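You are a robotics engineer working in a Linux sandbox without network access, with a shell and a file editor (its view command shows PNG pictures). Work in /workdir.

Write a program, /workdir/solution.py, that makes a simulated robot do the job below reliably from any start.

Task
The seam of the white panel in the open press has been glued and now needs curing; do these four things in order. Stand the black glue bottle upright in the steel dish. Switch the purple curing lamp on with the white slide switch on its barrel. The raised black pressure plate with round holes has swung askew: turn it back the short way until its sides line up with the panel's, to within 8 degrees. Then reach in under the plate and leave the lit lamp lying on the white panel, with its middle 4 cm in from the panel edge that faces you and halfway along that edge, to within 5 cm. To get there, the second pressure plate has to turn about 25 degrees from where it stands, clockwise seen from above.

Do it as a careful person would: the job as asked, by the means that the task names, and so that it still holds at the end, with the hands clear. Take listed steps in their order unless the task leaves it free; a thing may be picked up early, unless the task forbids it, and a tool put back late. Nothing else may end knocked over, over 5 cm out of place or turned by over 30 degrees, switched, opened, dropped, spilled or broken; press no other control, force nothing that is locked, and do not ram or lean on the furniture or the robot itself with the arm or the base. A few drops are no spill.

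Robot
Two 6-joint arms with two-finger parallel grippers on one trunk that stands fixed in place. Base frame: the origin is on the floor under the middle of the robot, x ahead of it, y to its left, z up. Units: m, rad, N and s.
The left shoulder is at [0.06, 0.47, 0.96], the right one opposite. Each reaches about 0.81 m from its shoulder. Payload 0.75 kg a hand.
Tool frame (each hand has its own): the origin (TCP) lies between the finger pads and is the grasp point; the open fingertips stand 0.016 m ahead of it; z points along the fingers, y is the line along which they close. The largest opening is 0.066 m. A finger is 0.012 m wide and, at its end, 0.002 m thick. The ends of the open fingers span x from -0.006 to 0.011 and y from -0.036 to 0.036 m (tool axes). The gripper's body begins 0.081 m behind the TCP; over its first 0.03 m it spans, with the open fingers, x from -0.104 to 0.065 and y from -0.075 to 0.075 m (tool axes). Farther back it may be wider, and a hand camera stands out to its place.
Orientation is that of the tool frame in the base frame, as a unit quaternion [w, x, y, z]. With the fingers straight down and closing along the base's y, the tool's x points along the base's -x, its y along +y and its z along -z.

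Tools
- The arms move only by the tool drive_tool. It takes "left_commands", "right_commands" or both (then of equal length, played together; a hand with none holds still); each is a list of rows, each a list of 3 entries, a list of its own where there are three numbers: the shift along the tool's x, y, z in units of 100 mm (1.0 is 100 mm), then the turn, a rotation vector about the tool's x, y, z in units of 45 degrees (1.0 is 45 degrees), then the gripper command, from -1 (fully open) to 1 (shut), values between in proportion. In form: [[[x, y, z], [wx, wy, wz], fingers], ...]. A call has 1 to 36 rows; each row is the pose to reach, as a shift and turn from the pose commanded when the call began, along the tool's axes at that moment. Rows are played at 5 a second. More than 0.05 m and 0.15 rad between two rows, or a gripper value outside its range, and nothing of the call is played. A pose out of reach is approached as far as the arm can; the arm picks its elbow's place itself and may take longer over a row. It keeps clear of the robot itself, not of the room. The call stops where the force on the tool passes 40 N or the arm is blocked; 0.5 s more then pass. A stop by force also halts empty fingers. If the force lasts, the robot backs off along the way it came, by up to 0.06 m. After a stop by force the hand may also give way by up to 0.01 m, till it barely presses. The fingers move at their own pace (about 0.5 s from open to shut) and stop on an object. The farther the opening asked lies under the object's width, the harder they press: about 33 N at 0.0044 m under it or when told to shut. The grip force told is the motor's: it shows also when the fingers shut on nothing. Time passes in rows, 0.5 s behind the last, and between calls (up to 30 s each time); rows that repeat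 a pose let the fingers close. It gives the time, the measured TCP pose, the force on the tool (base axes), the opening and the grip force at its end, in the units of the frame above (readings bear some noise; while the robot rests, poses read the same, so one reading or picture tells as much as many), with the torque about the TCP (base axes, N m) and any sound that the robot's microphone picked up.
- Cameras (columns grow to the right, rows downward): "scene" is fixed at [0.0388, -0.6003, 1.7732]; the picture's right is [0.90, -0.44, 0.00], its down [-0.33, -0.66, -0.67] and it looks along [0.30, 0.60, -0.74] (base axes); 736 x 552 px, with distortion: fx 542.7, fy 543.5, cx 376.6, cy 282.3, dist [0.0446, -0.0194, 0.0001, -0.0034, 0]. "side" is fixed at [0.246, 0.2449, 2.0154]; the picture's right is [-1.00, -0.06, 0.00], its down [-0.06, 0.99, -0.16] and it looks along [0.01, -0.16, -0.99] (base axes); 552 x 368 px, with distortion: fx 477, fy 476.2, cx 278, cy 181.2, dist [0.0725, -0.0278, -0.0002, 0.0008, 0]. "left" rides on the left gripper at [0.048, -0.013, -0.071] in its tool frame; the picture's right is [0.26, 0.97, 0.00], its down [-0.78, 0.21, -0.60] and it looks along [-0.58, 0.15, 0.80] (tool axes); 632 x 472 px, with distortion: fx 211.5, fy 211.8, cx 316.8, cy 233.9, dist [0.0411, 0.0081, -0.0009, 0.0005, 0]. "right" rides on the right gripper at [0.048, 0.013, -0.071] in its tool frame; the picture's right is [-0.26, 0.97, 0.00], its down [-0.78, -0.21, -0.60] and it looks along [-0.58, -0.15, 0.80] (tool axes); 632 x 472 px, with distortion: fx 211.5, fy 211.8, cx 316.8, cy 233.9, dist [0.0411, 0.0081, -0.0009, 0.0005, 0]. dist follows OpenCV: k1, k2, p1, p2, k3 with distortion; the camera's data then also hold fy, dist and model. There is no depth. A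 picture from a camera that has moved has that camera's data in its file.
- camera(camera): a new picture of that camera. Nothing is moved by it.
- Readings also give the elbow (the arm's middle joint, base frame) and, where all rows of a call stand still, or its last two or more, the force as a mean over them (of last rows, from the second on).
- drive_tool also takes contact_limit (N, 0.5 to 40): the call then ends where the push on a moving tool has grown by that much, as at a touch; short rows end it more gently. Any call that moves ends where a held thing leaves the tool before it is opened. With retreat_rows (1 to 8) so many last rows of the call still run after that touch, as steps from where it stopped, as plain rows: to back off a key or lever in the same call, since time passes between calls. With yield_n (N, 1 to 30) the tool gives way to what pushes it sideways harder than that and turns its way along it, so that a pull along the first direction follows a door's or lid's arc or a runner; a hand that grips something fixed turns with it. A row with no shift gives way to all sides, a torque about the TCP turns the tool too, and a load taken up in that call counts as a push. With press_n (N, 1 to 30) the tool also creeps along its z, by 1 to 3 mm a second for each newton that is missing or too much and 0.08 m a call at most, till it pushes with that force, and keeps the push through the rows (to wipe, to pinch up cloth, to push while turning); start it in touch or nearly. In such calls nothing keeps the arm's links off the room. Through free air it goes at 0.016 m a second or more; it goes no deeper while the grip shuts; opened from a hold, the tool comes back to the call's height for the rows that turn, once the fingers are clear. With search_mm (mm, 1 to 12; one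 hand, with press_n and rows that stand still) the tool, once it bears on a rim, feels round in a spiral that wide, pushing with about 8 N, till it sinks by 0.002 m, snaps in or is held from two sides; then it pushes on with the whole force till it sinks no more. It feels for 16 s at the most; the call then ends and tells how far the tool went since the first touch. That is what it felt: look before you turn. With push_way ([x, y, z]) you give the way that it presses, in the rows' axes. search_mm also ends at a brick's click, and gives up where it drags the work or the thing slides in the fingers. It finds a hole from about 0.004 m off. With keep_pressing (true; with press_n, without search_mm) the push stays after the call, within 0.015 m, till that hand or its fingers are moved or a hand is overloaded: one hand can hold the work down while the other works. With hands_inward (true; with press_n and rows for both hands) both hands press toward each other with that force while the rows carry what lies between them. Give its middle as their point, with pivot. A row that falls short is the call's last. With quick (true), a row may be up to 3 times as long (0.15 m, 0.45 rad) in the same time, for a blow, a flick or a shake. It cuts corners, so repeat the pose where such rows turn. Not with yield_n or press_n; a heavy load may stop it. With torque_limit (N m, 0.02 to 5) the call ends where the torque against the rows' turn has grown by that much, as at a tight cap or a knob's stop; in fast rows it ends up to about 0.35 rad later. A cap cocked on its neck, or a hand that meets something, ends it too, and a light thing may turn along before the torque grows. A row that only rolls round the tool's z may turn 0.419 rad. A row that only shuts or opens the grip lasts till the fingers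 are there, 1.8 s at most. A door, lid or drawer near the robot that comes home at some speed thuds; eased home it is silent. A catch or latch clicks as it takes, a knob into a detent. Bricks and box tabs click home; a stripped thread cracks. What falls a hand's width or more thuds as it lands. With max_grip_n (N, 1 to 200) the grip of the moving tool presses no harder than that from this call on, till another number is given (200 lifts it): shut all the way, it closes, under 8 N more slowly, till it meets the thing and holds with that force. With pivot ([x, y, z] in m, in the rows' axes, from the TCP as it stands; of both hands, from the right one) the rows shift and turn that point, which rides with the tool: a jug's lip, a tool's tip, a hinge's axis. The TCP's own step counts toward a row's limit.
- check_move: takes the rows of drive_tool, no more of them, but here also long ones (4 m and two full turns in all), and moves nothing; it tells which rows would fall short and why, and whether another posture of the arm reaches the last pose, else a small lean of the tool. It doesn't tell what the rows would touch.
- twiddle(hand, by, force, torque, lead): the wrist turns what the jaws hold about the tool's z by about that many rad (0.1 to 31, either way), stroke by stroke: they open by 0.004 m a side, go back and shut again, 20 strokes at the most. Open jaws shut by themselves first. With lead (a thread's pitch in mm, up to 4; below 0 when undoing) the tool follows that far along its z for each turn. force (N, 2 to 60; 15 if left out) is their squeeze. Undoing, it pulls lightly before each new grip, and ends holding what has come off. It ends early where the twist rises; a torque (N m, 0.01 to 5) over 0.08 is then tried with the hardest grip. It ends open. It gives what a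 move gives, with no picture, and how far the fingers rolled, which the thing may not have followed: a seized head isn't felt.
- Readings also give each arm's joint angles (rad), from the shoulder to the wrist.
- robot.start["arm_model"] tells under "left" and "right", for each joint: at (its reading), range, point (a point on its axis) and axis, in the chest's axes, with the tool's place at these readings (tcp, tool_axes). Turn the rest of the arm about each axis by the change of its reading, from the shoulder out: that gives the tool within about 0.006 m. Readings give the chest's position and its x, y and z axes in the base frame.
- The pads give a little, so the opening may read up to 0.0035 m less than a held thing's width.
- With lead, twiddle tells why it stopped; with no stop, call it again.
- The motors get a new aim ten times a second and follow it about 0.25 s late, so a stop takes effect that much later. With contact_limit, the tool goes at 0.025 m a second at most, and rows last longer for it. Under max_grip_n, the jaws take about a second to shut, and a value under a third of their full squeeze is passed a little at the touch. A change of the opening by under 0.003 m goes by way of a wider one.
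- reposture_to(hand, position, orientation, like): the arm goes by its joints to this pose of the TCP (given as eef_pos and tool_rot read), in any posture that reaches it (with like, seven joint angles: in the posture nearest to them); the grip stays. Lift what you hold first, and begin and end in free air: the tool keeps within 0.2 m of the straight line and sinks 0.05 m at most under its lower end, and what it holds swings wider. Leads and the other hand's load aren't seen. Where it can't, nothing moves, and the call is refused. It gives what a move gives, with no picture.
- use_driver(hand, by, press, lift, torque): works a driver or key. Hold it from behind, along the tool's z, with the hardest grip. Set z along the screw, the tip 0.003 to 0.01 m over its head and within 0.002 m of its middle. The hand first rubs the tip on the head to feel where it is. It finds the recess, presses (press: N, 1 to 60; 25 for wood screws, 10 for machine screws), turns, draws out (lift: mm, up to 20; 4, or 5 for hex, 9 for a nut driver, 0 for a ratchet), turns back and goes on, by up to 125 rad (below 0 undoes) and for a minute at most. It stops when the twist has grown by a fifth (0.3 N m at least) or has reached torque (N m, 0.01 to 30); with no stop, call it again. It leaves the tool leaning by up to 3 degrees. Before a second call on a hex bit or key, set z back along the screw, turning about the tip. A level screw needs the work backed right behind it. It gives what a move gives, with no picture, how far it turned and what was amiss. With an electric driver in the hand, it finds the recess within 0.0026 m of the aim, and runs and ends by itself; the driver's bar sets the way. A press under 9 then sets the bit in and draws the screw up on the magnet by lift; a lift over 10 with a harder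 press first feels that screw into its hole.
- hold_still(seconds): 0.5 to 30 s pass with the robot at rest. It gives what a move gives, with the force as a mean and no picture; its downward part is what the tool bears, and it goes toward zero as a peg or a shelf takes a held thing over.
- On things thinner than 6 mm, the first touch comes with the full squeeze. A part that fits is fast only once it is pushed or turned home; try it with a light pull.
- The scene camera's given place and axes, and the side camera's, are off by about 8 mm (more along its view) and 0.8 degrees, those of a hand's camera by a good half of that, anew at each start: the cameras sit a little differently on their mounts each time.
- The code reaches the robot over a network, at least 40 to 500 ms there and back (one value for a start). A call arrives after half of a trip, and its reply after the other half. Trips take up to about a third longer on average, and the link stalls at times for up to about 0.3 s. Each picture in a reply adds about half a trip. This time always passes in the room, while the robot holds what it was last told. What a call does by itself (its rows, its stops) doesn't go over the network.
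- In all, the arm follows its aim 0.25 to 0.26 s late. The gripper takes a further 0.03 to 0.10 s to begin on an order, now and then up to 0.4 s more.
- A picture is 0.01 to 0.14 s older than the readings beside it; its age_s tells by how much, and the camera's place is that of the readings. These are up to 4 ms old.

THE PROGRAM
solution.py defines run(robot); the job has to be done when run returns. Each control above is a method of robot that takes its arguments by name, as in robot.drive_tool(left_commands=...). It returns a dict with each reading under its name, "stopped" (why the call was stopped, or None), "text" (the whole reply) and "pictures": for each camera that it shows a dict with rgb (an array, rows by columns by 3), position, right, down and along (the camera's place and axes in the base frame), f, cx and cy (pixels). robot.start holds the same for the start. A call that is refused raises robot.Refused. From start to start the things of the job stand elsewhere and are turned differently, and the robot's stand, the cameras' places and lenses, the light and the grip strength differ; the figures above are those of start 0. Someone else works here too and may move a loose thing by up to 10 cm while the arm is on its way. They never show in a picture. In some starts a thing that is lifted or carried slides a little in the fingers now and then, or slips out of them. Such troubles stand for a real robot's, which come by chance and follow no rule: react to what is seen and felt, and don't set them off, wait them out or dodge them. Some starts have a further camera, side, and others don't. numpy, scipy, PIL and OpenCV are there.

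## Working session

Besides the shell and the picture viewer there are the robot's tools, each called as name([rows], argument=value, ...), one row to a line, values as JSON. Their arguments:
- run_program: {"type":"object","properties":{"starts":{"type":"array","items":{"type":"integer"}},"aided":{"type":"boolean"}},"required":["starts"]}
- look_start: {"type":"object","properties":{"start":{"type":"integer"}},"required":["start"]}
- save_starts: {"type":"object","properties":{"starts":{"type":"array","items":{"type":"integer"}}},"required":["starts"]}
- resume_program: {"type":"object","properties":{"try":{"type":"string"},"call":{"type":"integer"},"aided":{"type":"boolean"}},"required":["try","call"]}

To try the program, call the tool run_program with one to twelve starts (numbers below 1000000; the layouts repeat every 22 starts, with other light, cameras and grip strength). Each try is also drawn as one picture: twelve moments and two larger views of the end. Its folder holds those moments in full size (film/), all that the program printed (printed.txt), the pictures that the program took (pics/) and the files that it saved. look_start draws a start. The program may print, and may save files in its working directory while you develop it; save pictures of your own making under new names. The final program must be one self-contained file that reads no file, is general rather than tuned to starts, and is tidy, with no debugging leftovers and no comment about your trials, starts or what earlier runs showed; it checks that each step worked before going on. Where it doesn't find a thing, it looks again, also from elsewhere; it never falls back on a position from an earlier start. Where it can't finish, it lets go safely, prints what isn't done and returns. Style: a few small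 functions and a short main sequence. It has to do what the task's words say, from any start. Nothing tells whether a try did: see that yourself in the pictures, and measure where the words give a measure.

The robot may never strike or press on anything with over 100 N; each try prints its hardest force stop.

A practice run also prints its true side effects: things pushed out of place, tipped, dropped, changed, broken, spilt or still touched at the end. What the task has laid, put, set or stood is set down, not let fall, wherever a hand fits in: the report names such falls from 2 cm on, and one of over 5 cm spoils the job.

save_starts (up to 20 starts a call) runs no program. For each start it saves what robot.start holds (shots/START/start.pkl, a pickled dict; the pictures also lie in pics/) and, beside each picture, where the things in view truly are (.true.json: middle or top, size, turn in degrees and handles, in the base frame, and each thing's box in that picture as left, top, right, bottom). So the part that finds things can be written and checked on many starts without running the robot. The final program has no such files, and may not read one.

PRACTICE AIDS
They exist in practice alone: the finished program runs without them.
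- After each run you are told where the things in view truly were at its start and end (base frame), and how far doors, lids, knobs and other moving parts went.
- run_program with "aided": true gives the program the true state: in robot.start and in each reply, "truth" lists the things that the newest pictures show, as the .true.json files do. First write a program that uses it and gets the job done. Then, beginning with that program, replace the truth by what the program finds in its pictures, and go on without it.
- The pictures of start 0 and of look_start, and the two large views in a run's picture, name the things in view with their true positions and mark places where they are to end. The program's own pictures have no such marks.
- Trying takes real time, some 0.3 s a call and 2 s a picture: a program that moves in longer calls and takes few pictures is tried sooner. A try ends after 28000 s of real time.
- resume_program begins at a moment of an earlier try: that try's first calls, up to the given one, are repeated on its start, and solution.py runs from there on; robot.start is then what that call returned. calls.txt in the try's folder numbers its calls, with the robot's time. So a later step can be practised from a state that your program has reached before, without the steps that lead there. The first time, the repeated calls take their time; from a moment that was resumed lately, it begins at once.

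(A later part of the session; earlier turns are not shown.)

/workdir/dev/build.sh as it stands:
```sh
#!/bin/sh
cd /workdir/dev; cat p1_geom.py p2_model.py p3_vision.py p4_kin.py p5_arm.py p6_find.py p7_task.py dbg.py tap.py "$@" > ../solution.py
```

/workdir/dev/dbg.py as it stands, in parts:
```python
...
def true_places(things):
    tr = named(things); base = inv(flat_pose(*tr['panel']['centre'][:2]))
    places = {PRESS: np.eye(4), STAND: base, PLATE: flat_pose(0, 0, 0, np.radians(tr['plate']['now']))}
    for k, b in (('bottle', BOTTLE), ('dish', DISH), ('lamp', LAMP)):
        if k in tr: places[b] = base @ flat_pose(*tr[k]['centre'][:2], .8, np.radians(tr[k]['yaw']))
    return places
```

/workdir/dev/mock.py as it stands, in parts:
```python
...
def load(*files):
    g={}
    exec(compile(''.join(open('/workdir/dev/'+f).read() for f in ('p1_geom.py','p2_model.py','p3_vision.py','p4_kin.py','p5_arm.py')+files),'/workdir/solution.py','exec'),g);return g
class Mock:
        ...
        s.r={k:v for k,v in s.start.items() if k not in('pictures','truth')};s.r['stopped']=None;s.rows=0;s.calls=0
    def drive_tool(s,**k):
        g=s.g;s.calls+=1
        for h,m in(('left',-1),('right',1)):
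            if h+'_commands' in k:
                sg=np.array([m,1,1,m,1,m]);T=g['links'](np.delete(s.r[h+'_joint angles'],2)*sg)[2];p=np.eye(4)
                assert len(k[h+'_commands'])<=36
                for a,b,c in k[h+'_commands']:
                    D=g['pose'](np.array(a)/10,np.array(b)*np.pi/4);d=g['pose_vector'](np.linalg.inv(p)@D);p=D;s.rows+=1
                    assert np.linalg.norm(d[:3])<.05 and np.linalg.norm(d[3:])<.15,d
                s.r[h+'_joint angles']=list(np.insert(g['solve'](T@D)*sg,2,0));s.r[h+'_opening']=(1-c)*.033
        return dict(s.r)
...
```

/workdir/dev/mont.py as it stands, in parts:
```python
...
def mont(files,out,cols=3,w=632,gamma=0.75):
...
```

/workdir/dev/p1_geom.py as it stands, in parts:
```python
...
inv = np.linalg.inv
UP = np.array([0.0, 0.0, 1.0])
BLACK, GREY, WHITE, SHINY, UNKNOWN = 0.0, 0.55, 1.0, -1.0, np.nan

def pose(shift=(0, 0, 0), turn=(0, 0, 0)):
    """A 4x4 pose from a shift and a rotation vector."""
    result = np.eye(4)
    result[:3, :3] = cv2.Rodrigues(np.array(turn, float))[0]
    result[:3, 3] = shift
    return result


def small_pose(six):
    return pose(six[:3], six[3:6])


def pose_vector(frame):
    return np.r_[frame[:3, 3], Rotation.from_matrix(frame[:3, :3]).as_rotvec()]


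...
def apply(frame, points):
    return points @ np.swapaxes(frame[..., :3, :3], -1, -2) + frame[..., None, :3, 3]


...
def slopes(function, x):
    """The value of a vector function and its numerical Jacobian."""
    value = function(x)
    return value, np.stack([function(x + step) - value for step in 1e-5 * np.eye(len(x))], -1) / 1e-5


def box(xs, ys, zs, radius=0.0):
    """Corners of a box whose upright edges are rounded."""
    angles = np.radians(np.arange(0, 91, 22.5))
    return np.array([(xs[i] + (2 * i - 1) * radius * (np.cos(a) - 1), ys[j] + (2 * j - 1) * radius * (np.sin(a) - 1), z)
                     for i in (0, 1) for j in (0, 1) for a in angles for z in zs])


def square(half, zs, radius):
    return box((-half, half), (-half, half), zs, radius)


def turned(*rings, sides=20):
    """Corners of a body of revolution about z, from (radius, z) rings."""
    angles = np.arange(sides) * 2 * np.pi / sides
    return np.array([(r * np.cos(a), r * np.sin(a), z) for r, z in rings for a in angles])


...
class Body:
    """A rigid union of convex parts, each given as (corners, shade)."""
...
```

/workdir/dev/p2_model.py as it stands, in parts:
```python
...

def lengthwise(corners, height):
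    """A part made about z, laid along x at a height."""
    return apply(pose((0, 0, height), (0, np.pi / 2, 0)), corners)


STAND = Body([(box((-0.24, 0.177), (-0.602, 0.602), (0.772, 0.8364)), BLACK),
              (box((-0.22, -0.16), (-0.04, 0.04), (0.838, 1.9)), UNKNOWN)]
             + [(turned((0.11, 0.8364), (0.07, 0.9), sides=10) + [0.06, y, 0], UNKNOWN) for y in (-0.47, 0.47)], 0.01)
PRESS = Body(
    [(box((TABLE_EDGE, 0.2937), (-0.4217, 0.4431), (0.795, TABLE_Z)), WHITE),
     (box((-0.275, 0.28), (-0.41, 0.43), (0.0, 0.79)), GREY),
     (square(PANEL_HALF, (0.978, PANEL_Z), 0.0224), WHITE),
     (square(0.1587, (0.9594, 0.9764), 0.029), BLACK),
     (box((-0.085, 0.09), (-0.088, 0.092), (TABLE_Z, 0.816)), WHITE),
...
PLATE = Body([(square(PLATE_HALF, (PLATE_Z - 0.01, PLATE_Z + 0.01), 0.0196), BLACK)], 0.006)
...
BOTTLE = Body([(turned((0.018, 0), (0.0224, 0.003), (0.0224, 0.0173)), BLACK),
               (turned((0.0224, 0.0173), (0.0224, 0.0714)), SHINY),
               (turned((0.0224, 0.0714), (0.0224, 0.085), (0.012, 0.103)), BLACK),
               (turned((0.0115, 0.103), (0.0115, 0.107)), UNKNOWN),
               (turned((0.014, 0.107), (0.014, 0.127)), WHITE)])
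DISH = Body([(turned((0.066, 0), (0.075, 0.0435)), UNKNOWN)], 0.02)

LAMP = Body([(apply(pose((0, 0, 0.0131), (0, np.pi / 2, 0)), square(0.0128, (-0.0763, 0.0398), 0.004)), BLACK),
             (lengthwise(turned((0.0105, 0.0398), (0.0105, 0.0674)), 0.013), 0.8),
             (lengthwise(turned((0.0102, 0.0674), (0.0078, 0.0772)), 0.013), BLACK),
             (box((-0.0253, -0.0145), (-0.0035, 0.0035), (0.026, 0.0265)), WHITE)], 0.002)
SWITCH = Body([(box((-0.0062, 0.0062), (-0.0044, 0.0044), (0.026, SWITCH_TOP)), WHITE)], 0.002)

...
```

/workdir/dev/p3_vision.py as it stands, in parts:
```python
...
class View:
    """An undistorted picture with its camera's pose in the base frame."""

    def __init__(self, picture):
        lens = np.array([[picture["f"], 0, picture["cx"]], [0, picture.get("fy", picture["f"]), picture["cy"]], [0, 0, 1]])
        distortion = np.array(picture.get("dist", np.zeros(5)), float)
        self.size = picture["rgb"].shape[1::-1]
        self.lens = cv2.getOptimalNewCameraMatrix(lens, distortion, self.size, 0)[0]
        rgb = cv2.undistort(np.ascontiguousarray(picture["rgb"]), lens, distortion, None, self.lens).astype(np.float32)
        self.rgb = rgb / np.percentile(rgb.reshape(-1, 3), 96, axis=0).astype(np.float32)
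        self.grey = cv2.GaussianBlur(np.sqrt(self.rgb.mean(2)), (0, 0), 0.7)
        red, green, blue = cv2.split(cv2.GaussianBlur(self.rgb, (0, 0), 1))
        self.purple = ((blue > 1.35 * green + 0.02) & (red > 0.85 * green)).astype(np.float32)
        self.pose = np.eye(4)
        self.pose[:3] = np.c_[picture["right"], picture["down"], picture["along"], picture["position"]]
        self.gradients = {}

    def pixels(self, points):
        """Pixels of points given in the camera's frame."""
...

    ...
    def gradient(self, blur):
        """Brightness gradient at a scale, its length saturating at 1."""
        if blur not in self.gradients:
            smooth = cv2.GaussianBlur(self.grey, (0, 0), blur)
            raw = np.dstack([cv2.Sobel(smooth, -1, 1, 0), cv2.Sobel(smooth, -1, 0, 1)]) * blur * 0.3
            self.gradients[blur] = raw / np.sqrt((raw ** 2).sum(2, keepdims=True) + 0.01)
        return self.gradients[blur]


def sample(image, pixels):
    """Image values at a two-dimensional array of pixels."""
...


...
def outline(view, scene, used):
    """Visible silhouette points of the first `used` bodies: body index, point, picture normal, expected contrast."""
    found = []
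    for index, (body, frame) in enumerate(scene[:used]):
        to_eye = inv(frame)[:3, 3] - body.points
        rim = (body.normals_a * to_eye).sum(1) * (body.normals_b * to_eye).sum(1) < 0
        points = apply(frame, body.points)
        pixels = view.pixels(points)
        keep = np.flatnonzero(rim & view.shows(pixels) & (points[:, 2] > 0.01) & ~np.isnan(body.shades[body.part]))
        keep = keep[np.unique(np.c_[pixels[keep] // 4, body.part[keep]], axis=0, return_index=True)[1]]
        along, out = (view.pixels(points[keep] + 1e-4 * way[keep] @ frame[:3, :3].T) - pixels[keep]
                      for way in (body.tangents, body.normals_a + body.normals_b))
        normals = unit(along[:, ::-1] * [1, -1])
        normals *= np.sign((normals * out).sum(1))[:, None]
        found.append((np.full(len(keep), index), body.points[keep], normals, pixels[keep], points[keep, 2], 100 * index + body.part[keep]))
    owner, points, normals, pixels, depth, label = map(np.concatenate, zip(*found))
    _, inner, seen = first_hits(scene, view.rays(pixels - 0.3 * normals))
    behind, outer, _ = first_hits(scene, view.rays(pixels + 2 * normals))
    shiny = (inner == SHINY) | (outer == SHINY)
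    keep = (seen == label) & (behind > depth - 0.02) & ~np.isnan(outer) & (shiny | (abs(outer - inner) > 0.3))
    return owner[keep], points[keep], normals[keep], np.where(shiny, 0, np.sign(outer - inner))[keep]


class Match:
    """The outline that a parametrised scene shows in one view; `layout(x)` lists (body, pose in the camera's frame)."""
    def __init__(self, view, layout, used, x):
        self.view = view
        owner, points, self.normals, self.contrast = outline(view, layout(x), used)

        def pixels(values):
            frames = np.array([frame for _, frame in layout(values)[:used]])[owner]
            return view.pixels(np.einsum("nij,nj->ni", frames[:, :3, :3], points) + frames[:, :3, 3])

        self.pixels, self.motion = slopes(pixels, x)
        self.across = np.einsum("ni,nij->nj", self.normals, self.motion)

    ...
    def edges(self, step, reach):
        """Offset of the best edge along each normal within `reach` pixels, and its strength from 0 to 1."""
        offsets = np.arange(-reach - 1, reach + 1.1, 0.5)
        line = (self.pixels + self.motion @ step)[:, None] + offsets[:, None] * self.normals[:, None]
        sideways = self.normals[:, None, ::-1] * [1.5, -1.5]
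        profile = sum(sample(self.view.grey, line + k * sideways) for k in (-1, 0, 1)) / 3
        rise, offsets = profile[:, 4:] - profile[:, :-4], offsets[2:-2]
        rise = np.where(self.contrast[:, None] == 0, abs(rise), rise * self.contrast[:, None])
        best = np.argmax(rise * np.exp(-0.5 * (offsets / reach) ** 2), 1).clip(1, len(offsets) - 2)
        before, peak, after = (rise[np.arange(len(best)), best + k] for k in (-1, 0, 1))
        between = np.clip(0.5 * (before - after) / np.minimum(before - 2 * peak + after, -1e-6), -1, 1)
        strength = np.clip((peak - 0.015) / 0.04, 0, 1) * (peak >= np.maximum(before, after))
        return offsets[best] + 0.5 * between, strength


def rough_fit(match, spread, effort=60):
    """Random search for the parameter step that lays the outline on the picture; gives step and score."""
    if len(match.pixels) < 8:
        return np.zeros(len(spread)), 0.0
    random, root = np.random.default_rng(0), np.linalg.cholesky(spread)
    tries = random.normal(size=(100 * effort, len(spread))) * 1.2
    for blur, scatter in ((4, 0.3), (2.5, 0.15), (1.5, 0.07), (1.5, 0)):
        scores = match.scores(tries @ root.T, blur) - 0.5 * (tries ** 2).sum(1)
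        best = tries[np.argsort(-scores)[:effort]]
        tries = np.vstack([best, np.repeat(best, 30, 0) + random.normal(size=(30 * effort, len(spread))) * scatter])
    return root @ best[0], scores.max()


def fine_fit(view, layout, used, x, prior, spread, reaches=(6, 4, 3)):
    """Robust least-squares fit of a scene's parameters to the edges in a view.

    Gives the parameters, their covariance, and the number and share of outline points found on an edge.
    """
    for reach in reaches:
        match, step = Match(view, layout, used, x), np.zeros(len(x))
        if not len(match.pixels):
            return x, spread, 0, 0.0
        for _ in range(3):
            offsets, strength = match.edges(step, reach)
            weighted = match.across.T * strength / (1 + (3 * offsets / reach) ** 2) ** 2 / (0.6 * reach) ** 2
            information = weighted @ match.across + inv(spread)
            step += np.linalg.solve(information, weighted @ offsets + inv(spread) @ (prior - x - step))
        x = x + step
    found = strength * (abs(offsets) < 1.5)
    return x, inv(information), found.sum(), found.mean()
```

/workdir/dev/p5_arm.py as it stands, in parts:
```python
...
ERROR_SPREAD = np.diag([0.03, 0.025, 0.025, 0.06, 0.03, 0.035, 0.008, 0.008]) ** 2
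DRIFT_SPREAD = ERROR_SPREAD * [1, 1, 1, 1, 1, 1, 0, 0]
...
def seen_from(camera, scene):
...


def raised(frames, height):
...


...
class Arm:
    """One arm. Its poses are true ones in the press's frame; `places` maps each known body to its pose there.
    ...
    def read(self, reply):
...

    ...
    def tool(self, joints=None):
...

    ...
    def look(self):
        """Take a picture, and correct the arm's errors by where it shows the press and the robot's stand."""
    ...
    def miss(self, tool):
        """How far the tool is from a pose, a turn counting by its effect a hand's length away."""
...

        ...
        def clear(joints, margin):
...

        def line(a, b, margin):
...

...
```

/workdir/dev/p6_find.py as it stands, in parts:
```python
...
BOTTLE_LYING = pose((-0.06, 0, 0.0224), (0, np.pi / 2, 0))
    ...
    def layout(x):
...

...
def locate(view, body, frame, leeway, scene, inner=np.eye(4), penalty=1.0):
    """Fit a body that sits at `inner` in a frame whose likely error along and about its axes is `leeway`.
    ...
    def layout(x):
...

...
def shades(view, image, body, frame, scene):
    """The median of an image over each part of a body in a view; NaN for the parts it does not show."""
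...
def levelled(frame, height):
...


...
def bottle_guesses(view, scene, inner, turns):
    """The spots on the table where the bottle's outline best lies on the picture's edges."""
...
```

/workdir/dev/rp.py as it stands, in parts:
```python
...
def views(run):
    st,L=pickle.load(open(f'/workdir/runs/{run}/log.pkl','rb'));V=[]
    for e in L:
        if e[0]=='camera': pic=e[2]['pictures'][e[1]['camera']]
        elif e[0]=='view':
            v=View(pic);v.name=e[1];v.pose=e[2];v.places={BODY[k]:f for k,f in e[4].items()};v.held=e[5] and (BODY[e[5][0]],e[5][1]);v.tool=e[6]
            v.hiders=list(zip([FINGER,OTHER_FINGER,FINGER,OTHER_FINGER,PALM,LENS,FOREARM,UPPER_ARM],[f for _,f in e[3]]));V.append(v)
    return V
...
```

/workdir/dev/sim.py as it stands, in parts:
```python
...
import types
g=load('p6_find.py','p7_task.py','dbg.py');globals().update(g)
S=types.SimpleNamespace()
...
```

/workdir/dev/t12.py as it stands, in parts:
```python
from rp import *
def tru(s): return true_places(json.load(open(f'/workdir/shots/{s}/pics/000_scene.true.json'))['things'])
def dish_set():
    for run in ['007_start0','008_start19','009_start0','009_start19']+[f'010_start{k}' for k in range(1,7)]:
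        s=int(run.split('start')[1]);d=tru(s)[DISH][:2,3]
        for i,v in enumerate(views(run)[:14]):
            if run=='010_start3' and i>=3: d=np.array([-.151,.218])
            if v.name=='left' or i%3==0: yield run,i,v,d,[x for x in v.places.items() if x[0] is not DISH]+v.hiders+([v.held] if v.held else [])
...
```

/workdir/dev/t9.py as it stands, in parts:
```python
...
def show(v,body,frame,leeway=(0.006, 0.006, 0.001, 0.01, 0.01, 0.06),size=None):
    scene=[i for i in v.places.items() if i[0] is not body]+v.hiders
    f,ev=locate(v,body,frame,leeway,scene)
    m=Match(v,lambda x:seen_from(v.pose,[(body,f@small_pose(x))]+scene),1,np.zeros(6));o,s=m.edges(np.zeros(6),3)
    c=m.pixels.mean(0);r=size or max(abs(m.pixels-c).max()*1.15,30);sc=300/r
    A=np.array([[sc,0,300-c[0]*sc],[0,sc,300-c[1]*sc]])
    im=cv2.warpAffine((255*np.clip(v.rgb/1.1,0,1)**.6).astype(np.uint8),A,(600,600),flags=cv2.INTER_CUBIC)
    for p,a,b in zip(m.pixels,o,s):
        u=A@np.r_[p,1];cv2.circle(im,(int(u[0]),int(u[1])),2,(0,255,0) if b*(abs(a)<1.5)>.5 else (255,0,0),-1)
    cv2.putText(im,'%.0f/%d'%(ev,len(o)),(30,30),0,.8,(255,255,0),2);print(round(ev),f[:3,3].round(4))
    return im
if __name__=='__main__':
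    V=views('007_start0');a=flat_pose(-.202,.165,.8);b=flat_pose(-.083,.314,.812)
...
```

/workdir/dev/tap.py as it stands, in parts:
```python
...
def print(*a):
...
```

```bash
cd /workdir/dev; export OMP_NUM_THREADS=1 OPENBLAS_NUM_THREADS=1; cp -r /workdir/dev /workdir/dev_v010; python3 - <<'E'
import re
def sub(f,a,b):
    s=open(f).read();assert s.count(a)==1,(f,a,s.count(a));open(f,'w').write(s.replace(a,b))
sub('p1_geom.py','BLACK, GREY, WHITE, SHINY, UNKNOWN = 0.0, 0.55, 1.0, -1.0, np.nan','BLACK, GREY, WHITE, SHINY, PURPLE, UNKNOWN = 0.0, 0.55, 1.0, -1.0, -2.0, np.nan')
sub('p3_vision.py','''    """An undistorted picture with its camera's pose in the base frame."""''','''    """An undistorted picture with its camera's pose. `layers` stacks its brightness on an image that is dark where it is purple."""''')
sub('p3_vision.py','''        self.pose = np.eye(4)
''','''        self.layers = np.vstack([self.grey, 1.5 * np.minimum(green - blue, 0.03)])
        self.pose = np.eye(4)
''')
sub('p3_vision.py','''        """Brightness gradient at a scale, its length saturating at 1."""''','''        """Gradient of the layers at a scale, its length saturating at 1."""''')
sub('p3_vision.py','smooth = cv2.GaussianBlur(self.grey, (0, 0), blur)','smooth = cv2.GaussianBlur(self.layers, (0, 0), blur)')
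sub('p3_vision.py','profile = sum(sample(self.view.grey,','profile = sum(sample(self.view.layers,')
sub('p3_vision.py','''body index, point, picture normal, expected contrast."""''','''body index, point, picture normal, expected contrast, layer."""''')
sub('p3_vision.py','''    shiny = (inner == SHINY) | (outer == SHINY)
    keep = (seen == label) & (behind > depth - 0.02) & ~np.isnan(outer) & (shiny | (abs(outer - inner) > 0.3))
    return owner[keep], points[keep], normals[keep], np.where(shiny, 0, np.sign(outer - inner))[keep]
''','''    tinted = (inner == PURPLE) != (outer == PURPLE)
    shiny = ((inner == SHINY) | (outer == SHINY)) & ~tinted
    keep = (seen == label) & (behind > depth - 0.02) & (tinted | ~np.isnan(outer) & (shiny | (abs(outer - inner) > 0.3)))
    return owner[keep], points[keep], normals[keep], np.where(shiny, 0, np.sign(np.nan_to_num(outer) - inner))[keep], tinted[keep]
''')
sub('p3_vision.py','owner, points, self.normals, self.contrast = outline','owner, points, self.normals, self.contrast, layer = outline')
sub('p3_vision.py','''        self.across = ''','''        self.pixels[:, 1] += layer * view.size[1]
        self.across = ''')
sub('p2_model.py','square(0.0128, (-0.0763, 0.0398), 0.004)), BLACK)','square(0.0128, (-0.0763, 0.0398), 0.004)), PURPLE)')
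sub('t9.py',"    c=m.pixels.mean(0)","    m.pixels[:,1]%=v.size[1];c=m.pixels.mean(0)")
E
cat > lfit.py <<'E'
# refit the lamp's shape on hand views
from t9 import *
from scipy.optimize import least_squares
RUNS=['009_start0','009_start19']+[f'010_start{k}' for k in range(1,7)]
def lamp(p):
    w,r,c,xr,xf,cf,wy,wz,wz0,a0,a1,aw,r1,x1,r2,r3,x2,h=p
    L=lambda P:apply(pose((0,0,.0131),(0,np.pi/2,0)),P)
    return Body([(L(np.r_[square(w,(xr+c,xf-cf),r),square(w-.3*c,[xr+.3*c],r-.2*c),square(w-c,[xr],max(r-.7*c,.0005)),square(w-cf,[xf],max(r-.7*cf,.0005))]),PURPLE),
      (lengthwise(turned((r1,xf),(r1,x1)),h),.8),(lengthwise(turned((r2,x1),(r3,x2)),h),BLACK),
      (box((a0,a1),(-aw,aw),(.0131+w,.0131+w+.0003)),WHITE),(box((xr-.0003,xr),(-wy,wy),(wz0-wz,wz0+wz)),WHITE)],.002)
P=np.array([.0128,.005,.003,-.0763,.0398,.002,.0065,.0045,.013,-.0253,-.0145,.0035,.0105,.0674,.0102,.0078,.0772,.013])
N='w r c xr xf cf wy wz wz0 a0 a1 aw r1 x1 r2 r3 x2 h'.split()
D=[]
for run in RUNS:
    for i,v in enumerate(views(run)):
        f=v.held[1] if v.held and v.held[0] is LAMP else v.places.get(LAMP)
        if f is None or np.linalg.norm((f-v.pose)[:3,3])>.25: continue
        sc=[x for x in v.places.items() if x[0] is not LAMP]+v.hiders
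        f,ev=locate(v,lamp(P),f,(.004,.004,.004,.02,.05,.04),sc,penalty=0)
        if ev>50: D.append([v,f,sc,run,i])
D=D[::2];print(len(D))
def score(p,refit):
    B=lamp(p);tot=0;n=0
    for d in D:
        v,f,sc=d[:3];o=seen_from(v.pose,sc);s=inv(v.pose)@f
        lay=lambda x:[(B,s@small_pose(x))]+o
        x=fine_fit(v,lay,1,np.zeros(6),np.zeros(6),np.diag([.002,.002,.0005,.01,.02,.02])**2,(3,))[0]
        if refit: d[1]=f@small_pose(x)
        off,st=Match(v,lay,1,x).edges(np.zeros(6),3);tot+=(st*np.exp(-.5*(off/.8)**2)).mean()
    return tot/len(D)
best=score(P,1);best=score(P,0);print(best)
for step in (.0008,.0004):
    for k in range(1,len(P)):
        for sg in (1,-1):
            imp=False
            while True:
                q=P.copy();q[k]+=sg*step
                s=score(q,0) if q[k]*P[k]>0 else 0
                if s>best+.0005: P,best,imp=q,s,True
                else: break
            if imp: break
    score(P,1);best=score(P,0);print(round(best,3),dict(zip(N,P.round(4).tolist())),flush=True)
E
time python3 lfit.py
```

```text
51
0.6053837597222518
0.626 {'w': 0.0128, 'r': 0.005, 'c': 0.003, 'xr': -0.0771, 'xf': 0.0406, 'cf': 0.0028, 'wy': 0.0065, 'wz': 0.0045, 'wz0': 0.013, 'a0': -0.0253, 'a1': -0.0145, 'aw': 0.0035, 'r1': 0.0105, 'x1': 0.0674, 'r2': 0.0102, 'r3': 0.0078, 'x2': 0.0788, 'h': 0.013}
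0.643 {'w': 0.0128, 'r': 0.005, 'c': 0.0034, 'xr': -0.0771, 'xf': 0.0406, 'cf': 0.0028, 'wy': 0.0065, 'wz': 0.0045, 'wz0': 0.0126, 'a0': -0.0253, 'a1': -0.0145, 'aw': 0.0035, 'r1': 0.0105, 'x1': 0.0674, 'r2': 0.0102, 'r3': 0.0078, 'x2': 0.0788, 'h': 0.013}
real	0m51.943s
user	0m50.009s
sys	0m2.372s
```

```bash
cd /workdir/dev; export OMP_NUM_THREADS=1 OPENBLAS_NUM_THREADS=1; python3 - <<'E'
def sub(f,a,b):
    s=open(f).read();assert s.count(a)==1,(f,a,s.count(a));open(f,'w').write(s.replace(a,b))
s=open('p2_model.py').read()
a=s.index('LAMP = Body(');b=s.index('SWITCH = Body(')
s=s[:a]+'''BARREL = np.r_[square(0.0128, (-0.0737, 0.0378), 0.005), square(0.0118, [-0.0761], 0.0043), square(0.0096, (-0.0771, 0.0406), 0.0027)]
LAMP = Body([(lengthwise(BARREL), PURPLE),
             (lengthwise(turned((0.0105, 0.0406), (0.0105, 0.0674))), 0.8),
             (lengthwise(turned((0.0102, 0.0674), (0.0078, 0.078))), BLACK),
             (box((-0.0253, -0.0145), (-0.0035, 0.0035), (0.0258, 0.0261)), WHITE),
             (box((-0.0774, -0.0771), (-0.0065, 0.0065), (0.0083, 0.0173)), WHITE)], 0.002)
'''+s[b:]
open('p2_model.py','w').write(s)
sub('p2_model.py','''def lengthwise(corners, height):
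    """A part made about z, laid along x at a height."""
    return apply(pose((0, 0, height), (0, np.pi / 2, 0)), corners)''','''def lengthwise(corners):
    """A part made about z, laid along the lamp's axis."""
    return apply(pose((0, 0, 0.013), (0, np.pi / 2, 0)), corners)''')
E
cat > /tmp/a.py <<'E'
import sys;sys.path.insert(0,'/workdir/dev')
from t9 import *
out=[]
for run,I in (('010_start5',[22,26,29]),('010_start2',[10,13,19]),('010_start4',[9,10]),('010_start6',[21,22,27,29])):
    V=views(run)
    for i in I:
        v=V[i];f=v.held[1] if v.held else v.places[LAMP]
        out.append(show(v,LAMP,f,(.006,.006,.004,.02,.03,.05)))
mont(out,'/workdir/m0.png',4,400,1)
E
python3 /tmp/a.py
```

```text
10 [-0.2274 -0.2119  0.8088]
22 [-0.1702 -0.1254  1.0173]
12 [-0.2113 -0.2344  1.0047]
30 [-0.2021  0.0143  0.7988]
28 [-2.005e-01 -3.000e-04  8.009e-01]
63 [-0.2009 -0.0016  0.8016]
-63 [-0.1429 -0.0919  0.8033]
-50 [-0.1265 -0.0943  0.8022]
-21 [-0.2543 -0.2618  0.9449]
42 [-0.2346 -0.1114  0.9041]
25 [-0.1697 -0.0711  1.0258]
34 [-0.1005 -0.0011  0.9864]
```

View /workdir/m0.png

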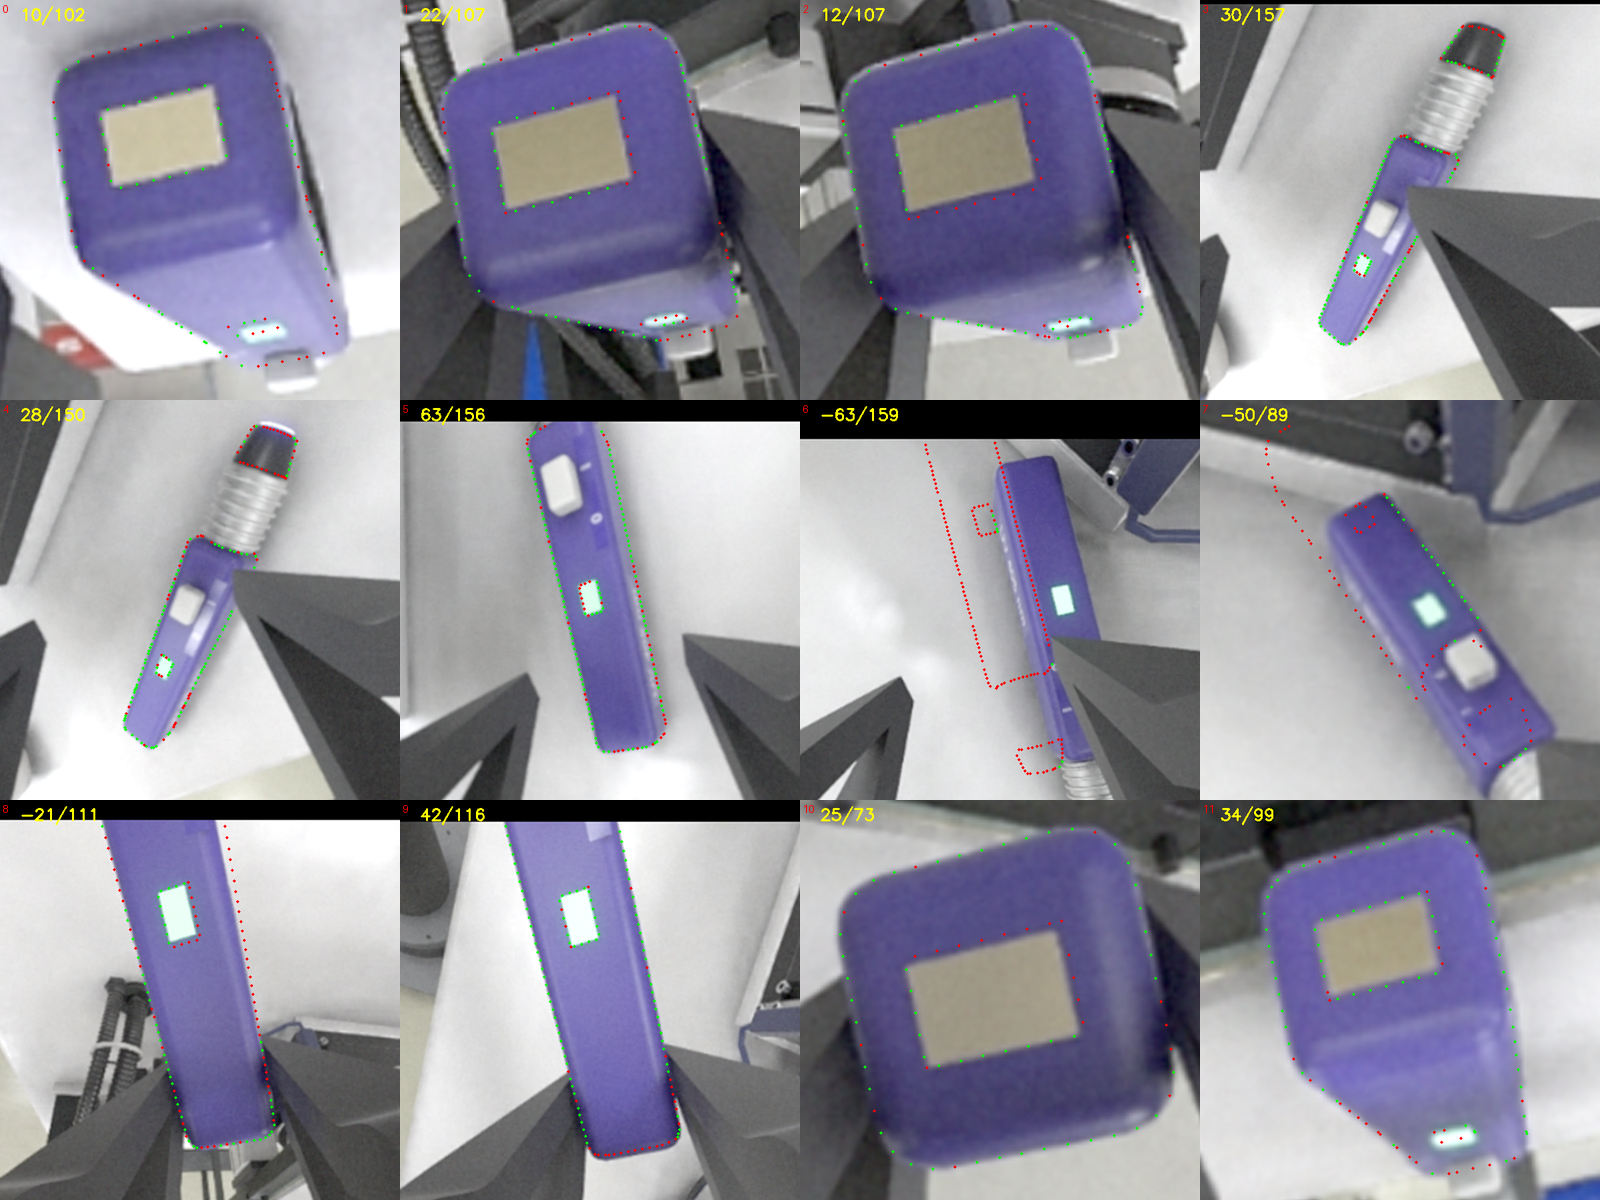

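```bash
cd /workdir/dev; export OMP_NUM_THREADS=1 OPENBLAS_NUM_THREADS=1; cat > ed.py <<'E'
def sub(f,a,b):
    f='/workdir/dev/'+f;s=open(f).read();assert s.count(a)==1,(f,a,s.count(a));open(f,'w').write(s.replace(a,b))
def between(f,a,b,new):
    f='/workdir/dev/'+f;s=open(f).read();assert s.count(a)==1,(f,a,s.count(a));i=s.index(a);j=s.index(b,i+1) if b else len(s);open(f,'w').write(s[:i]+new+s[j:])
E
python3 - <<'E'
from ed import *
between('p3_vision.py','        best = np.argmax(rise * np.exp','\n\ndef rough_fit','''        peaks = (rise[:, 1:-1] >= np.maximum(rise[:, :-2], rise[:, 2:])) * rise[:, 1:-1]
        best = np.argmax(peaks * np.exp(-0.5 * (offsets[1:-1] / reach) ** 2), 1)
        before, peak, after = (rise[np.arange(len(best)), best + k] for k in (0, 1, 2))
        between = np.clip(0.5 * (before - after) / np.minimum(before - 2 * peak + after, -1e-6), -1, 1)
        return offsets[best + 1] + 0.5 * between, np.clip((peaks[np.arange(len(best)), best] - 0.015) / 0.04, 0, 1)
''')
sub('p3_vision.py','''        def pixels(values):
            frames = np.array([frame for _, frame in layout(values)[:used]])[owner]
            return view.pixels(np.einsum("nij,nj->ni", frames[:, :3, :3], points) + frames[:, :3, 3])

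        self.pixels, self.motion = slopes(pixels, x)
''','''        def placed(values):
            frames = np.array([frame for _, frame in layout(values)[:used]])[owner]
            return np.einsum("nij,nj->ni", frames[:, :3, :3], points) + frames[:, :3, 3]

        self.pixels, self.motion = slopes(lambda values: view.pixels(placed(values)), x)
        self.tolerance = 1 + 0.0005 * view.lens[0, 0] / placed(x)[:, 2]
''')
sub('p3_vision.py','found = strength * (abs(offsets) < 1.5)','found = strength * (abs(offsets) < match.tolerance)')
sub('t9.py','for p,a,b in zip(m.pixels,o,s):','for p,a,b,t in zip(m.pixels,o,s,m.tolerance):')
sub('t9.py','abs(a)<1.5','abs(a)<t')
E
cat > rl.py <<'E'
# replay the hand looks of logged runs through the current code
from mock import *
import pickle,types
g=load('p6_find.py','p7_task.py','dbg.py');globals().update(g)
BODY=dict(press=PRESS,stand=STAND,plate=PLATE,lamp=LAMP,bottle=BOTTLE,dish=DISH)
RUNS=['009_start0','009_start19']+[f'010_start{k}' for k in range(1,7)]
def replay(run,fn):
    st,L=pickle.load(open(f'/workdir/runs/{run}/log.pkl','rb'))
    rb=types.SimpleNamespace(start=st);first=[e for e in L if e[0]=='view'][0]
    places={PRESS:np.eye(4),STAND:np.eye(4)};arms={n:Arm(rb,n,places) for n in('left','right')}
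    arms['left'].other,arms['right'].other=arms['right'],arms['left'];places[STAND]=first[4]['stand'];i=0
    for e in L:
        if e[0]=='drive_tool':
            a=arms['left' if 'left_commands' in e[1] else 'right'];q=a.reading;t=a.tool();a.read(e[2])
            a.spread=a.spread+.02*min(max(np.linalg.norm((a.tool()-t)[:3,3]),.3*abs(a.reading-q).max()),1)*DRIFT_SPREAD
        elif e[0]=='camera': rb.camera=lambda camera,r=e[2]:r
        elif e[0]=='view':
            a=arms[e[1]];places.clear();places.update({BODY[k]:f for k,f in e[4].items()})
            a.held=e[5] and (BODY[e[5][0]],inv(e[6])@e[5][1]);fn(i,a,e);i+=1
def stats(run):
    R=[]
    def fn(i,a,e):
        got=[];g['debug']=lambda k,*x:got.append(x) if k=='look' else 0
        v=a.look();_,_,before,found,share=got[-1];d=pose_vector(inv(before)@a.tool());o=pose_vector(inv(e[6])@a.tool())
        R.append((i,found,share,np.linalg.norm(d[:3])*1e3,np.linalg.norm(d[3:])*57,np.linalg.norm(o[:3])*1e3))
    replay(run,fn);return np.array(R)
if __name__=='__main__':
    A=[]
    for run in sys.argv[1:] or RUNS:
        R=stats(run);A.append(R)
        print(run,' '.join(f'{r[0]:.0f}:{r[1]:.0f}/{r[2]*100:.0f}/{r[3]:.0f}/{r[5]:.0f}' for r in R if r[2]<.6 or r[3]==0 or r[5]>5 or (r[3]>6 and r[1]<150)),flush=True)
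    A=np.vstack(A);print(len(A),'share pct',np.percentile(A[:,2],[5,25,50,75]).round(2),'rejected',(A[:,3]==0).sum(),'median d',np.median(A[A[:,3]>0,3]).round(2))
E
python3 /tmp/a.py | tr '\n' ' '; echo; time python3 rl.py
```

```text
80 [-0.2272 -0.2116  0.8093] 98 [-0.1708 -0.1253  1.0163] 94 [-0.2113 -0.2345  1.0047] 127 [-0.2022  0.0144  0.7985] 133 [-2.004e-01  4.000e-04  7.997e-01] 154 [-0.2009 -0.0017  0.8015] -102 [-0.1429 -0.0918  0.8036] -35 [-0.1267 -0.0966  0.8001] 89 [-0.2486 -0.2609  0.9419] 95 [-0.2344 -0.1115  0.904 ] 69 [-0.1699 -0.0709  1.0257] 89 [-0.1006 -0.0012  0.9862] 
009_start0 2:78/88/9/1 5:43/53/1/0 8:43/53/1/1 21:5/56/0/0 22:27/54/0/0 23:2/14/0/0
009_start19 4:139/79/8/0
010_start1 2:57/60/8/1 3:1/7/0/1 4:21/46/0/2 8:89/60/1/1 15:22/55/0/2 16:21/53/0/2 17:28/51/0/2 19:31/60/0/2
010_start2 
010_start3 21:79/79/10/0 28:87/59/2/2 33:75/51/2/3 39:76/49/2/3
010_start4 9:10/43/0/0 11:31/56/3/3
010_start5 13:0/0/0/0 23:100/88/6/4 29:121/80/7/0 33:69/58/1/0
010_start6 0:187/66/3/9 1:151/62/2/7 2:119/88/4/7 3:39/41/0/6 4:163/81/3/6 5:102/86/3/8 6:76/82/1/8 7:88/88/1/8 8:147/74/2/6 12:22/57/0/0 20:15/47/0/0 22:40/47/1/1 23:20/47/0/1
261 share pct [0.53 0.71 0.79 0.86] rejected 0 median d 1.53
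real	0m43.430s
user	0m43.209s
sys	0m1.871s
```

```bash
cd /workdir/dev; export OMP_NUM_THREADS=1 OPENBLAS_NUM_THREADS=1; cat > t13.py <<'E'
from rl import *
rng=np.random.default_rng(1);R=[]
def fn(i,a,e):
    got=[];g['debug']=lambda k,*x:got.append(x) if k=='look' else 0
    s0=a.spread;a.look();good=a.tool();keep=(a.errors,a.spread,a.calibrated);_,_,_,f0,sh0=got[-1]
    for mode in (0,1):
        a.errors=keep[0]+np.r_[rng.normal(size=6)*np.sqrt(np.diag(ERROR_SPREAD))[:6]*(.7 if mode==0 else .5),0,0];a.spread=s0 if mode==0 else s0+.3*DRIFT_SPREAD;a.calibrated=True
        d0=a.miss(good);a.look();_,_,_,f,sh=got[-1];R.append((mode,f0,sh0,d0,f,sh,a.miss(good)))
    a.errors,a.spread,a.calibrated=keep
for run in RUNS[int(sys.argv[1])::2]: replay(run,fn)
np.save(f'/tmp/t13_{sys.argv[1]}.npy',R)
E
python3 t13.py 0 & python3 t13.py 1; wait; python3 - <<'E'
import numpy as np
R=np.vstack([np.load(f'/tmp/t13_{k}.npy') for k in(0,1)])
for mode in(0,1):
    r=R[R[:,0]==mode];print('mode',mode,len(r),'median perturb',np.median(r[:,3]).round(4))
    for lo,hi in((0,.3),(.3,.45),(.45,.55),(.55,.6),(.6,.65),(.65,.7),(.7,.8),(.8,1.1)):
        k=(r[:,5]>=lo)&(r[:,5]<hi)&(r[:,4]>30)
        if k.any(): print(lo,hi,k.sum(),'err pct mm',(np.percentile(r[k,6],[25,50,90,100])*1e3).round(),'worse',(r[k,6]>r[k,3]+.002).sum())
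E
```

```text
mode 0 261 median perturb 0.0125
0 0.3 43 err pct mm [12. 15. 26. 38.] worse 0
0.3 0.45 30 err pct mm [ 8. 10. 19. 24.] worse 0
0.45 0.55 13 err pct mm [ 4.  7. 18. 24.] worse 0
0.55 0.6 5 err pct mm [4. 7. 8. 8.] worse 0
0.6 0.65 8 err pct mm [ 4.  6. 10. 10.] worse 0
0.65 0.7 13 err pct mm [ 4.  5.  9. 17.] worse 1
0.7 0.8 20 err pct mm [ 1.  2. 10. 12.] worse 0
0.8 1.1 13 err pct mm [ 1.  3.  9. 14.] worse 1
mode 1 261 median perturb 0.0108
0.45 0.55 3 err pct mm [6. 7. 8. 8.] worse 0
0.55 0.6 7 err pct mm [4. 4. 7. 8.] worse 1
0.6 0.65 12 err pct mm [ 2.  3.  7. 10.] worse 0
0.65 0.7 9 err pct mm [2. 3. 5. 6.] worse 1
0.7 0.8 67 err pct mm [ 1.  2.  6. 22.] worse 1
0.8 1.1 135 err pct mm [ 1.  2.  5. 13.] worse 2
```

```bash
cd /workdir/dev; export OMP_NUM_THREADS=1 OPENBLAS_NUM_THREADS=1; python3 - <<'E'
from ed import *
between('p5_arm.py','        x = prior = np.r_[self.errors, 0]','        view.pose, view.hiders','''        def fit(spread):
            x = prior = np.r_[self.errors, 0]
            for scale in (1, 1 / 9):
                x = x + rough_fit(Match(view, layout, 3, x), spread * scale)[0]
            return fine_fit(view, layout, 3, x, prior, spread, (6, 4, 3, 3))

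        best = fit(block_diag(self.spread, 0.03 ** 2))
        if best[3] < 0.65:
            bolder = fit(block_diag(self.spread + 0.3 * DRIFT_SPREAD, 0.06 ** 2))
            best = bolder if bolder[3] > max(best[3] + 0.1, 0.58) else best
        x, spread, found, share = best
        before = self.tool()
        if found > (30 if self.calibrated else 80) and share > 0.52:
            self.errors, self.spread, self.calibrated = x[:8], spread[:8, :8] + 0.002 * DRIFT_SPREAD, True
''')
E
cat > t14.py <<'E'
# bottle candidates: features and labels
from rl import *
R=[]
def tru(s): return true_places(json.load(open(f'/workdir/shots/{s}/pics/000_scene.true.json'))['things'])
def loc(view, body, frame, leeway, scene, inner):
    start, others, spread = inv(view.pose) @ frame, seen_from(view.pose, scene), np.diag(leeway) ** 2
    layout=lambda x:[(body, start @ small_pose(x) @ inner)] + others
    x = rough_fit(Match(view, layout, 1, np.zeros(6)), spread, 20)[0]
    x, _, found, share = fine_fit(view, layout, 1, x, np.zeros(6), 4 * spread, (6, 4, 3, 3))
    return frame @ small_pose(x) @ inner, found, share
for run in [r for r in RUNS if r!='010_start3'][int(sys.argv[1])::2]:
    T=tru(int(run.split('start')[1]));S=dict(p=T[BOTTLE])
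    def fn(i,a,e):
        g['debug']=lambda *x:0;v=a.look()
        if a.held and a.held[0] is BOTTLE: S['p']=raised(T[DISH],.012);return
        scene=[x for x in a.places.items() if x[0] not in (BOTTLE,DISH)]+v.hiders+([(a.held[0],a.tool()@a.held[1])] if a.held else [])
        near=a.places.get(BOTTLE);near=near if near is not None and near[2,2]>.7 else S['p']
        G=[(levelled(near,near[2,3]),np.eye(4))]
        if i<12 or i%3==0: G+=bottle_guesses(v,scene,np.eye(4),1)+bottle_guesses(v,scene,BOTTLE_LYING,12)
        for k,(guess,inner) in enumerate(G):
            f,found,share=loc(v,BOTTLE,guess,(.006,.006,.002,.01,.01,.06),scene,inner)
            R.append([RUNS.index(run),i,k,inner[2,2]<.5,found,share,np.linalg.norm((f-S['p'])[:2,3]),np.linalg.norm((f-v.pose)[:3,3]),*shades(v,v.grey,BOTTLE,f,scene),*f[:3,3]])
    replay(run,fn)
np.save(f'/tmp/t14_{sys.argv[1]}.npy',np.array(R,float))
E
time (python3 t14.py 0 & python3 t14.py 1; wait); cat > /tmp/a.py <<'E'
import numpy as np,cv2
R=np.vstack([np.load(f'/tmp/t14_{k}.npy') for k in(0,1)])
true=(R[:,3]==0)&(R[:,6]<.022);foot,lab,sh,_,cap=R[:,8:13].T
paint=(sh<.63)&~(foot>.72)&np.where(np.isnan(cap),foot<.72,cap>sh+.14)
im=np.full((600,1400,3),255,np.uint8)
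for r,t,p in zip(R,true,paint):
    c=(0,160,0) if t else ((255,0,0) if r[3] else (0,0,255))
    cv2.circle(im,(int(min(r[4],170)*4)+(0 if p else 700),int(590-r[5]*580)),3 if t else 2,c,-1)
for s in np.arange(0,1.01,.1): cv2.line(im,(0,int(590-s*580)),(1400,int(590-s*580)),(210,210,210))
for f in range(0,175,20):
    for o in(0,700): cv2.line(im,(f*4+o,0),(f*4+o,600),(210,210,210) if f else (0,0,0))
cv2.imwrite('/workdir/m0.png',im)
E
python3 /tmp/a.py
```

```text
real	3m31.795s
user	6m29.795s
sys	0m3.211s
```

View /workdir/m0.png

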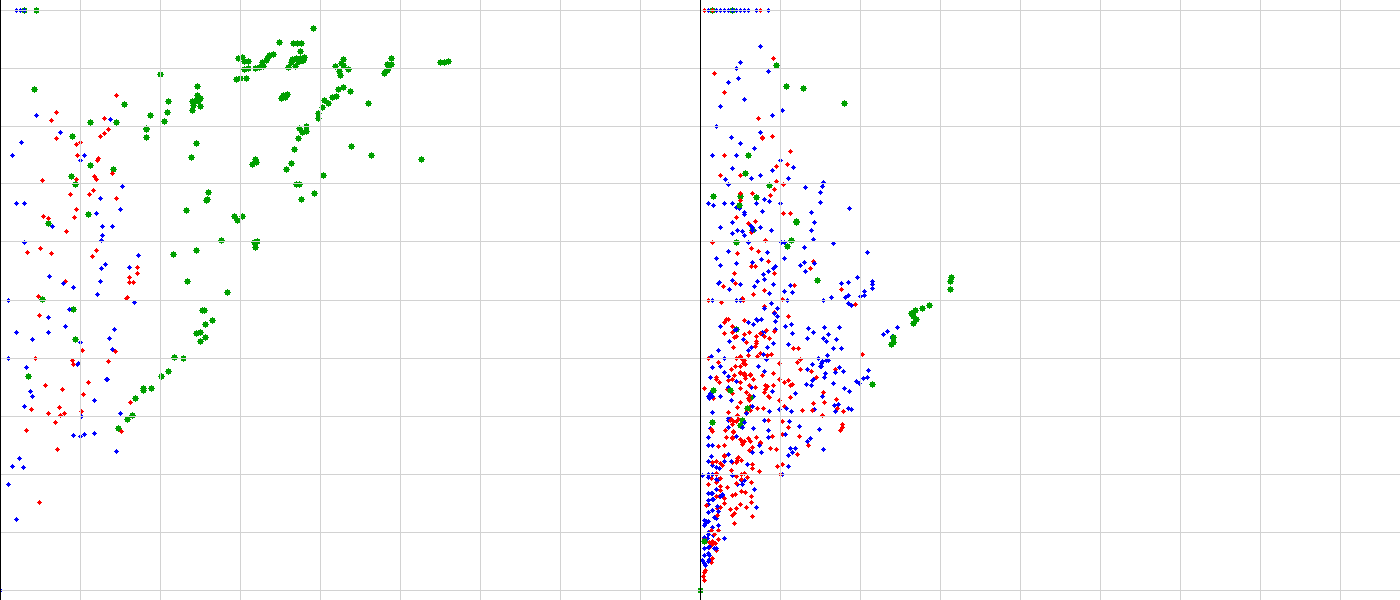

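```bash
cd /workdir/dev; cat > /tmp/a.py <<'E'
import numpy as np,cv2
R=np.vstack([np.load(f'/tmp/t14_{k}.npy') for k in(0,1)])
true=(R[:,3]==0)&(R[:,6]<.022);foot,lab,sh,_,cap=R[:,8:13].T
paint=(sh<.63)&~(foot>.72)&np.where(np.isnan(cap),foot<.72,cap>sh+.14)
ev=R[:,4]*(2-1/np.maximum(R[:,5],.1))
print('false',np.sort(ev[~true&paint])[-8:].round(),np.sort(ev[~true])[-8:].round())
for key in np.unique(R[:,:2],axis=0):
    k=(R[:,:2]==key).all(1);l=k&(R[:,2]==0);j=np.flatnonzero(l)[0]
    b=ev[k&true&paint].max(initial=-99)
    if R[j,4]>20 and R[j,7]<.4 and (ev[j]<b-10 or b<35): print(key,'range',R[j,7].round(2),'local',ev[j].round(),R[j,4:6].round(2),paint[j],'best',b.round(),R[j,8:13].round(2))
E
python3 /tmp/a.py
```

```text
false [17. 18. 19. 20. 20. 20. 21. 24.] [18. 18. 19. 20. 20. 20. 21. 24.]
[2. 2.] range 0.2 local 26.0 [58.6   0.64] True best 27.0 [0.56 0.54 0.44 0.5  0.73]
[ 3. 20.] range 0.38 local 29.0 [36.09  0.84] False best -99.0 [0.3 0.7 nan nan nan]
[6. 3.] range 0.19 local 44.0 [71.7   0.72] True best 71.0 [0.48 0.97 0.48 0.51 0.8 ]
[6. 7.] range 0.18 local 21.0 [63.52  0.6 ] True best 21.0 [0.34 0.79 0.45 0.46 0.68]
[7. 4.] range 0.18 local 27.0 [51.81  0.67] True best 28.0 [0.43 0.96 0.54 0.52 0.87]
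```

```bash
cd /workdir/dev; export OMP_NUM_THREADS=1 OPENBLAS_NUM_THREADS=1; cat > /tmp/a.py <<'E'
import sys;sys.path.insert(0,'/workdir/dev')
from t9 import *
out=[]
for run,I in (('010_start1',[2,4]),('010_start5',[3,7]),('010_start6',[4,5,7]),('010_start2',[5])):
    V=views(run)
    for i in I:
        v=V[i];f=v.held[1] if v.held else v.places[BOTTLE];v.places.pop(DISH,0)
        out.append(show(v,BOTTLE,f,(.006,.006,.003,.02,.02,.05)))
mont(out,'/workdir/m0.png',4,450,1)
E
python3 /tmp/a.py
```

```text
26 [-0.1415  0.0654  0.799 ]
30 [-0.1729  0.229   0.8297]
47 [-0.2334  0.0935  0.7987]
24 [-0.0997  0.353   0.814 ]
49 [-0.072   0.1466  0.8004]
35 [-0.0754  0.1481  0.7975]
28 [-0.1019  0.3229  0.8696]
39 [-0.179   0.1851  0.8726]
```

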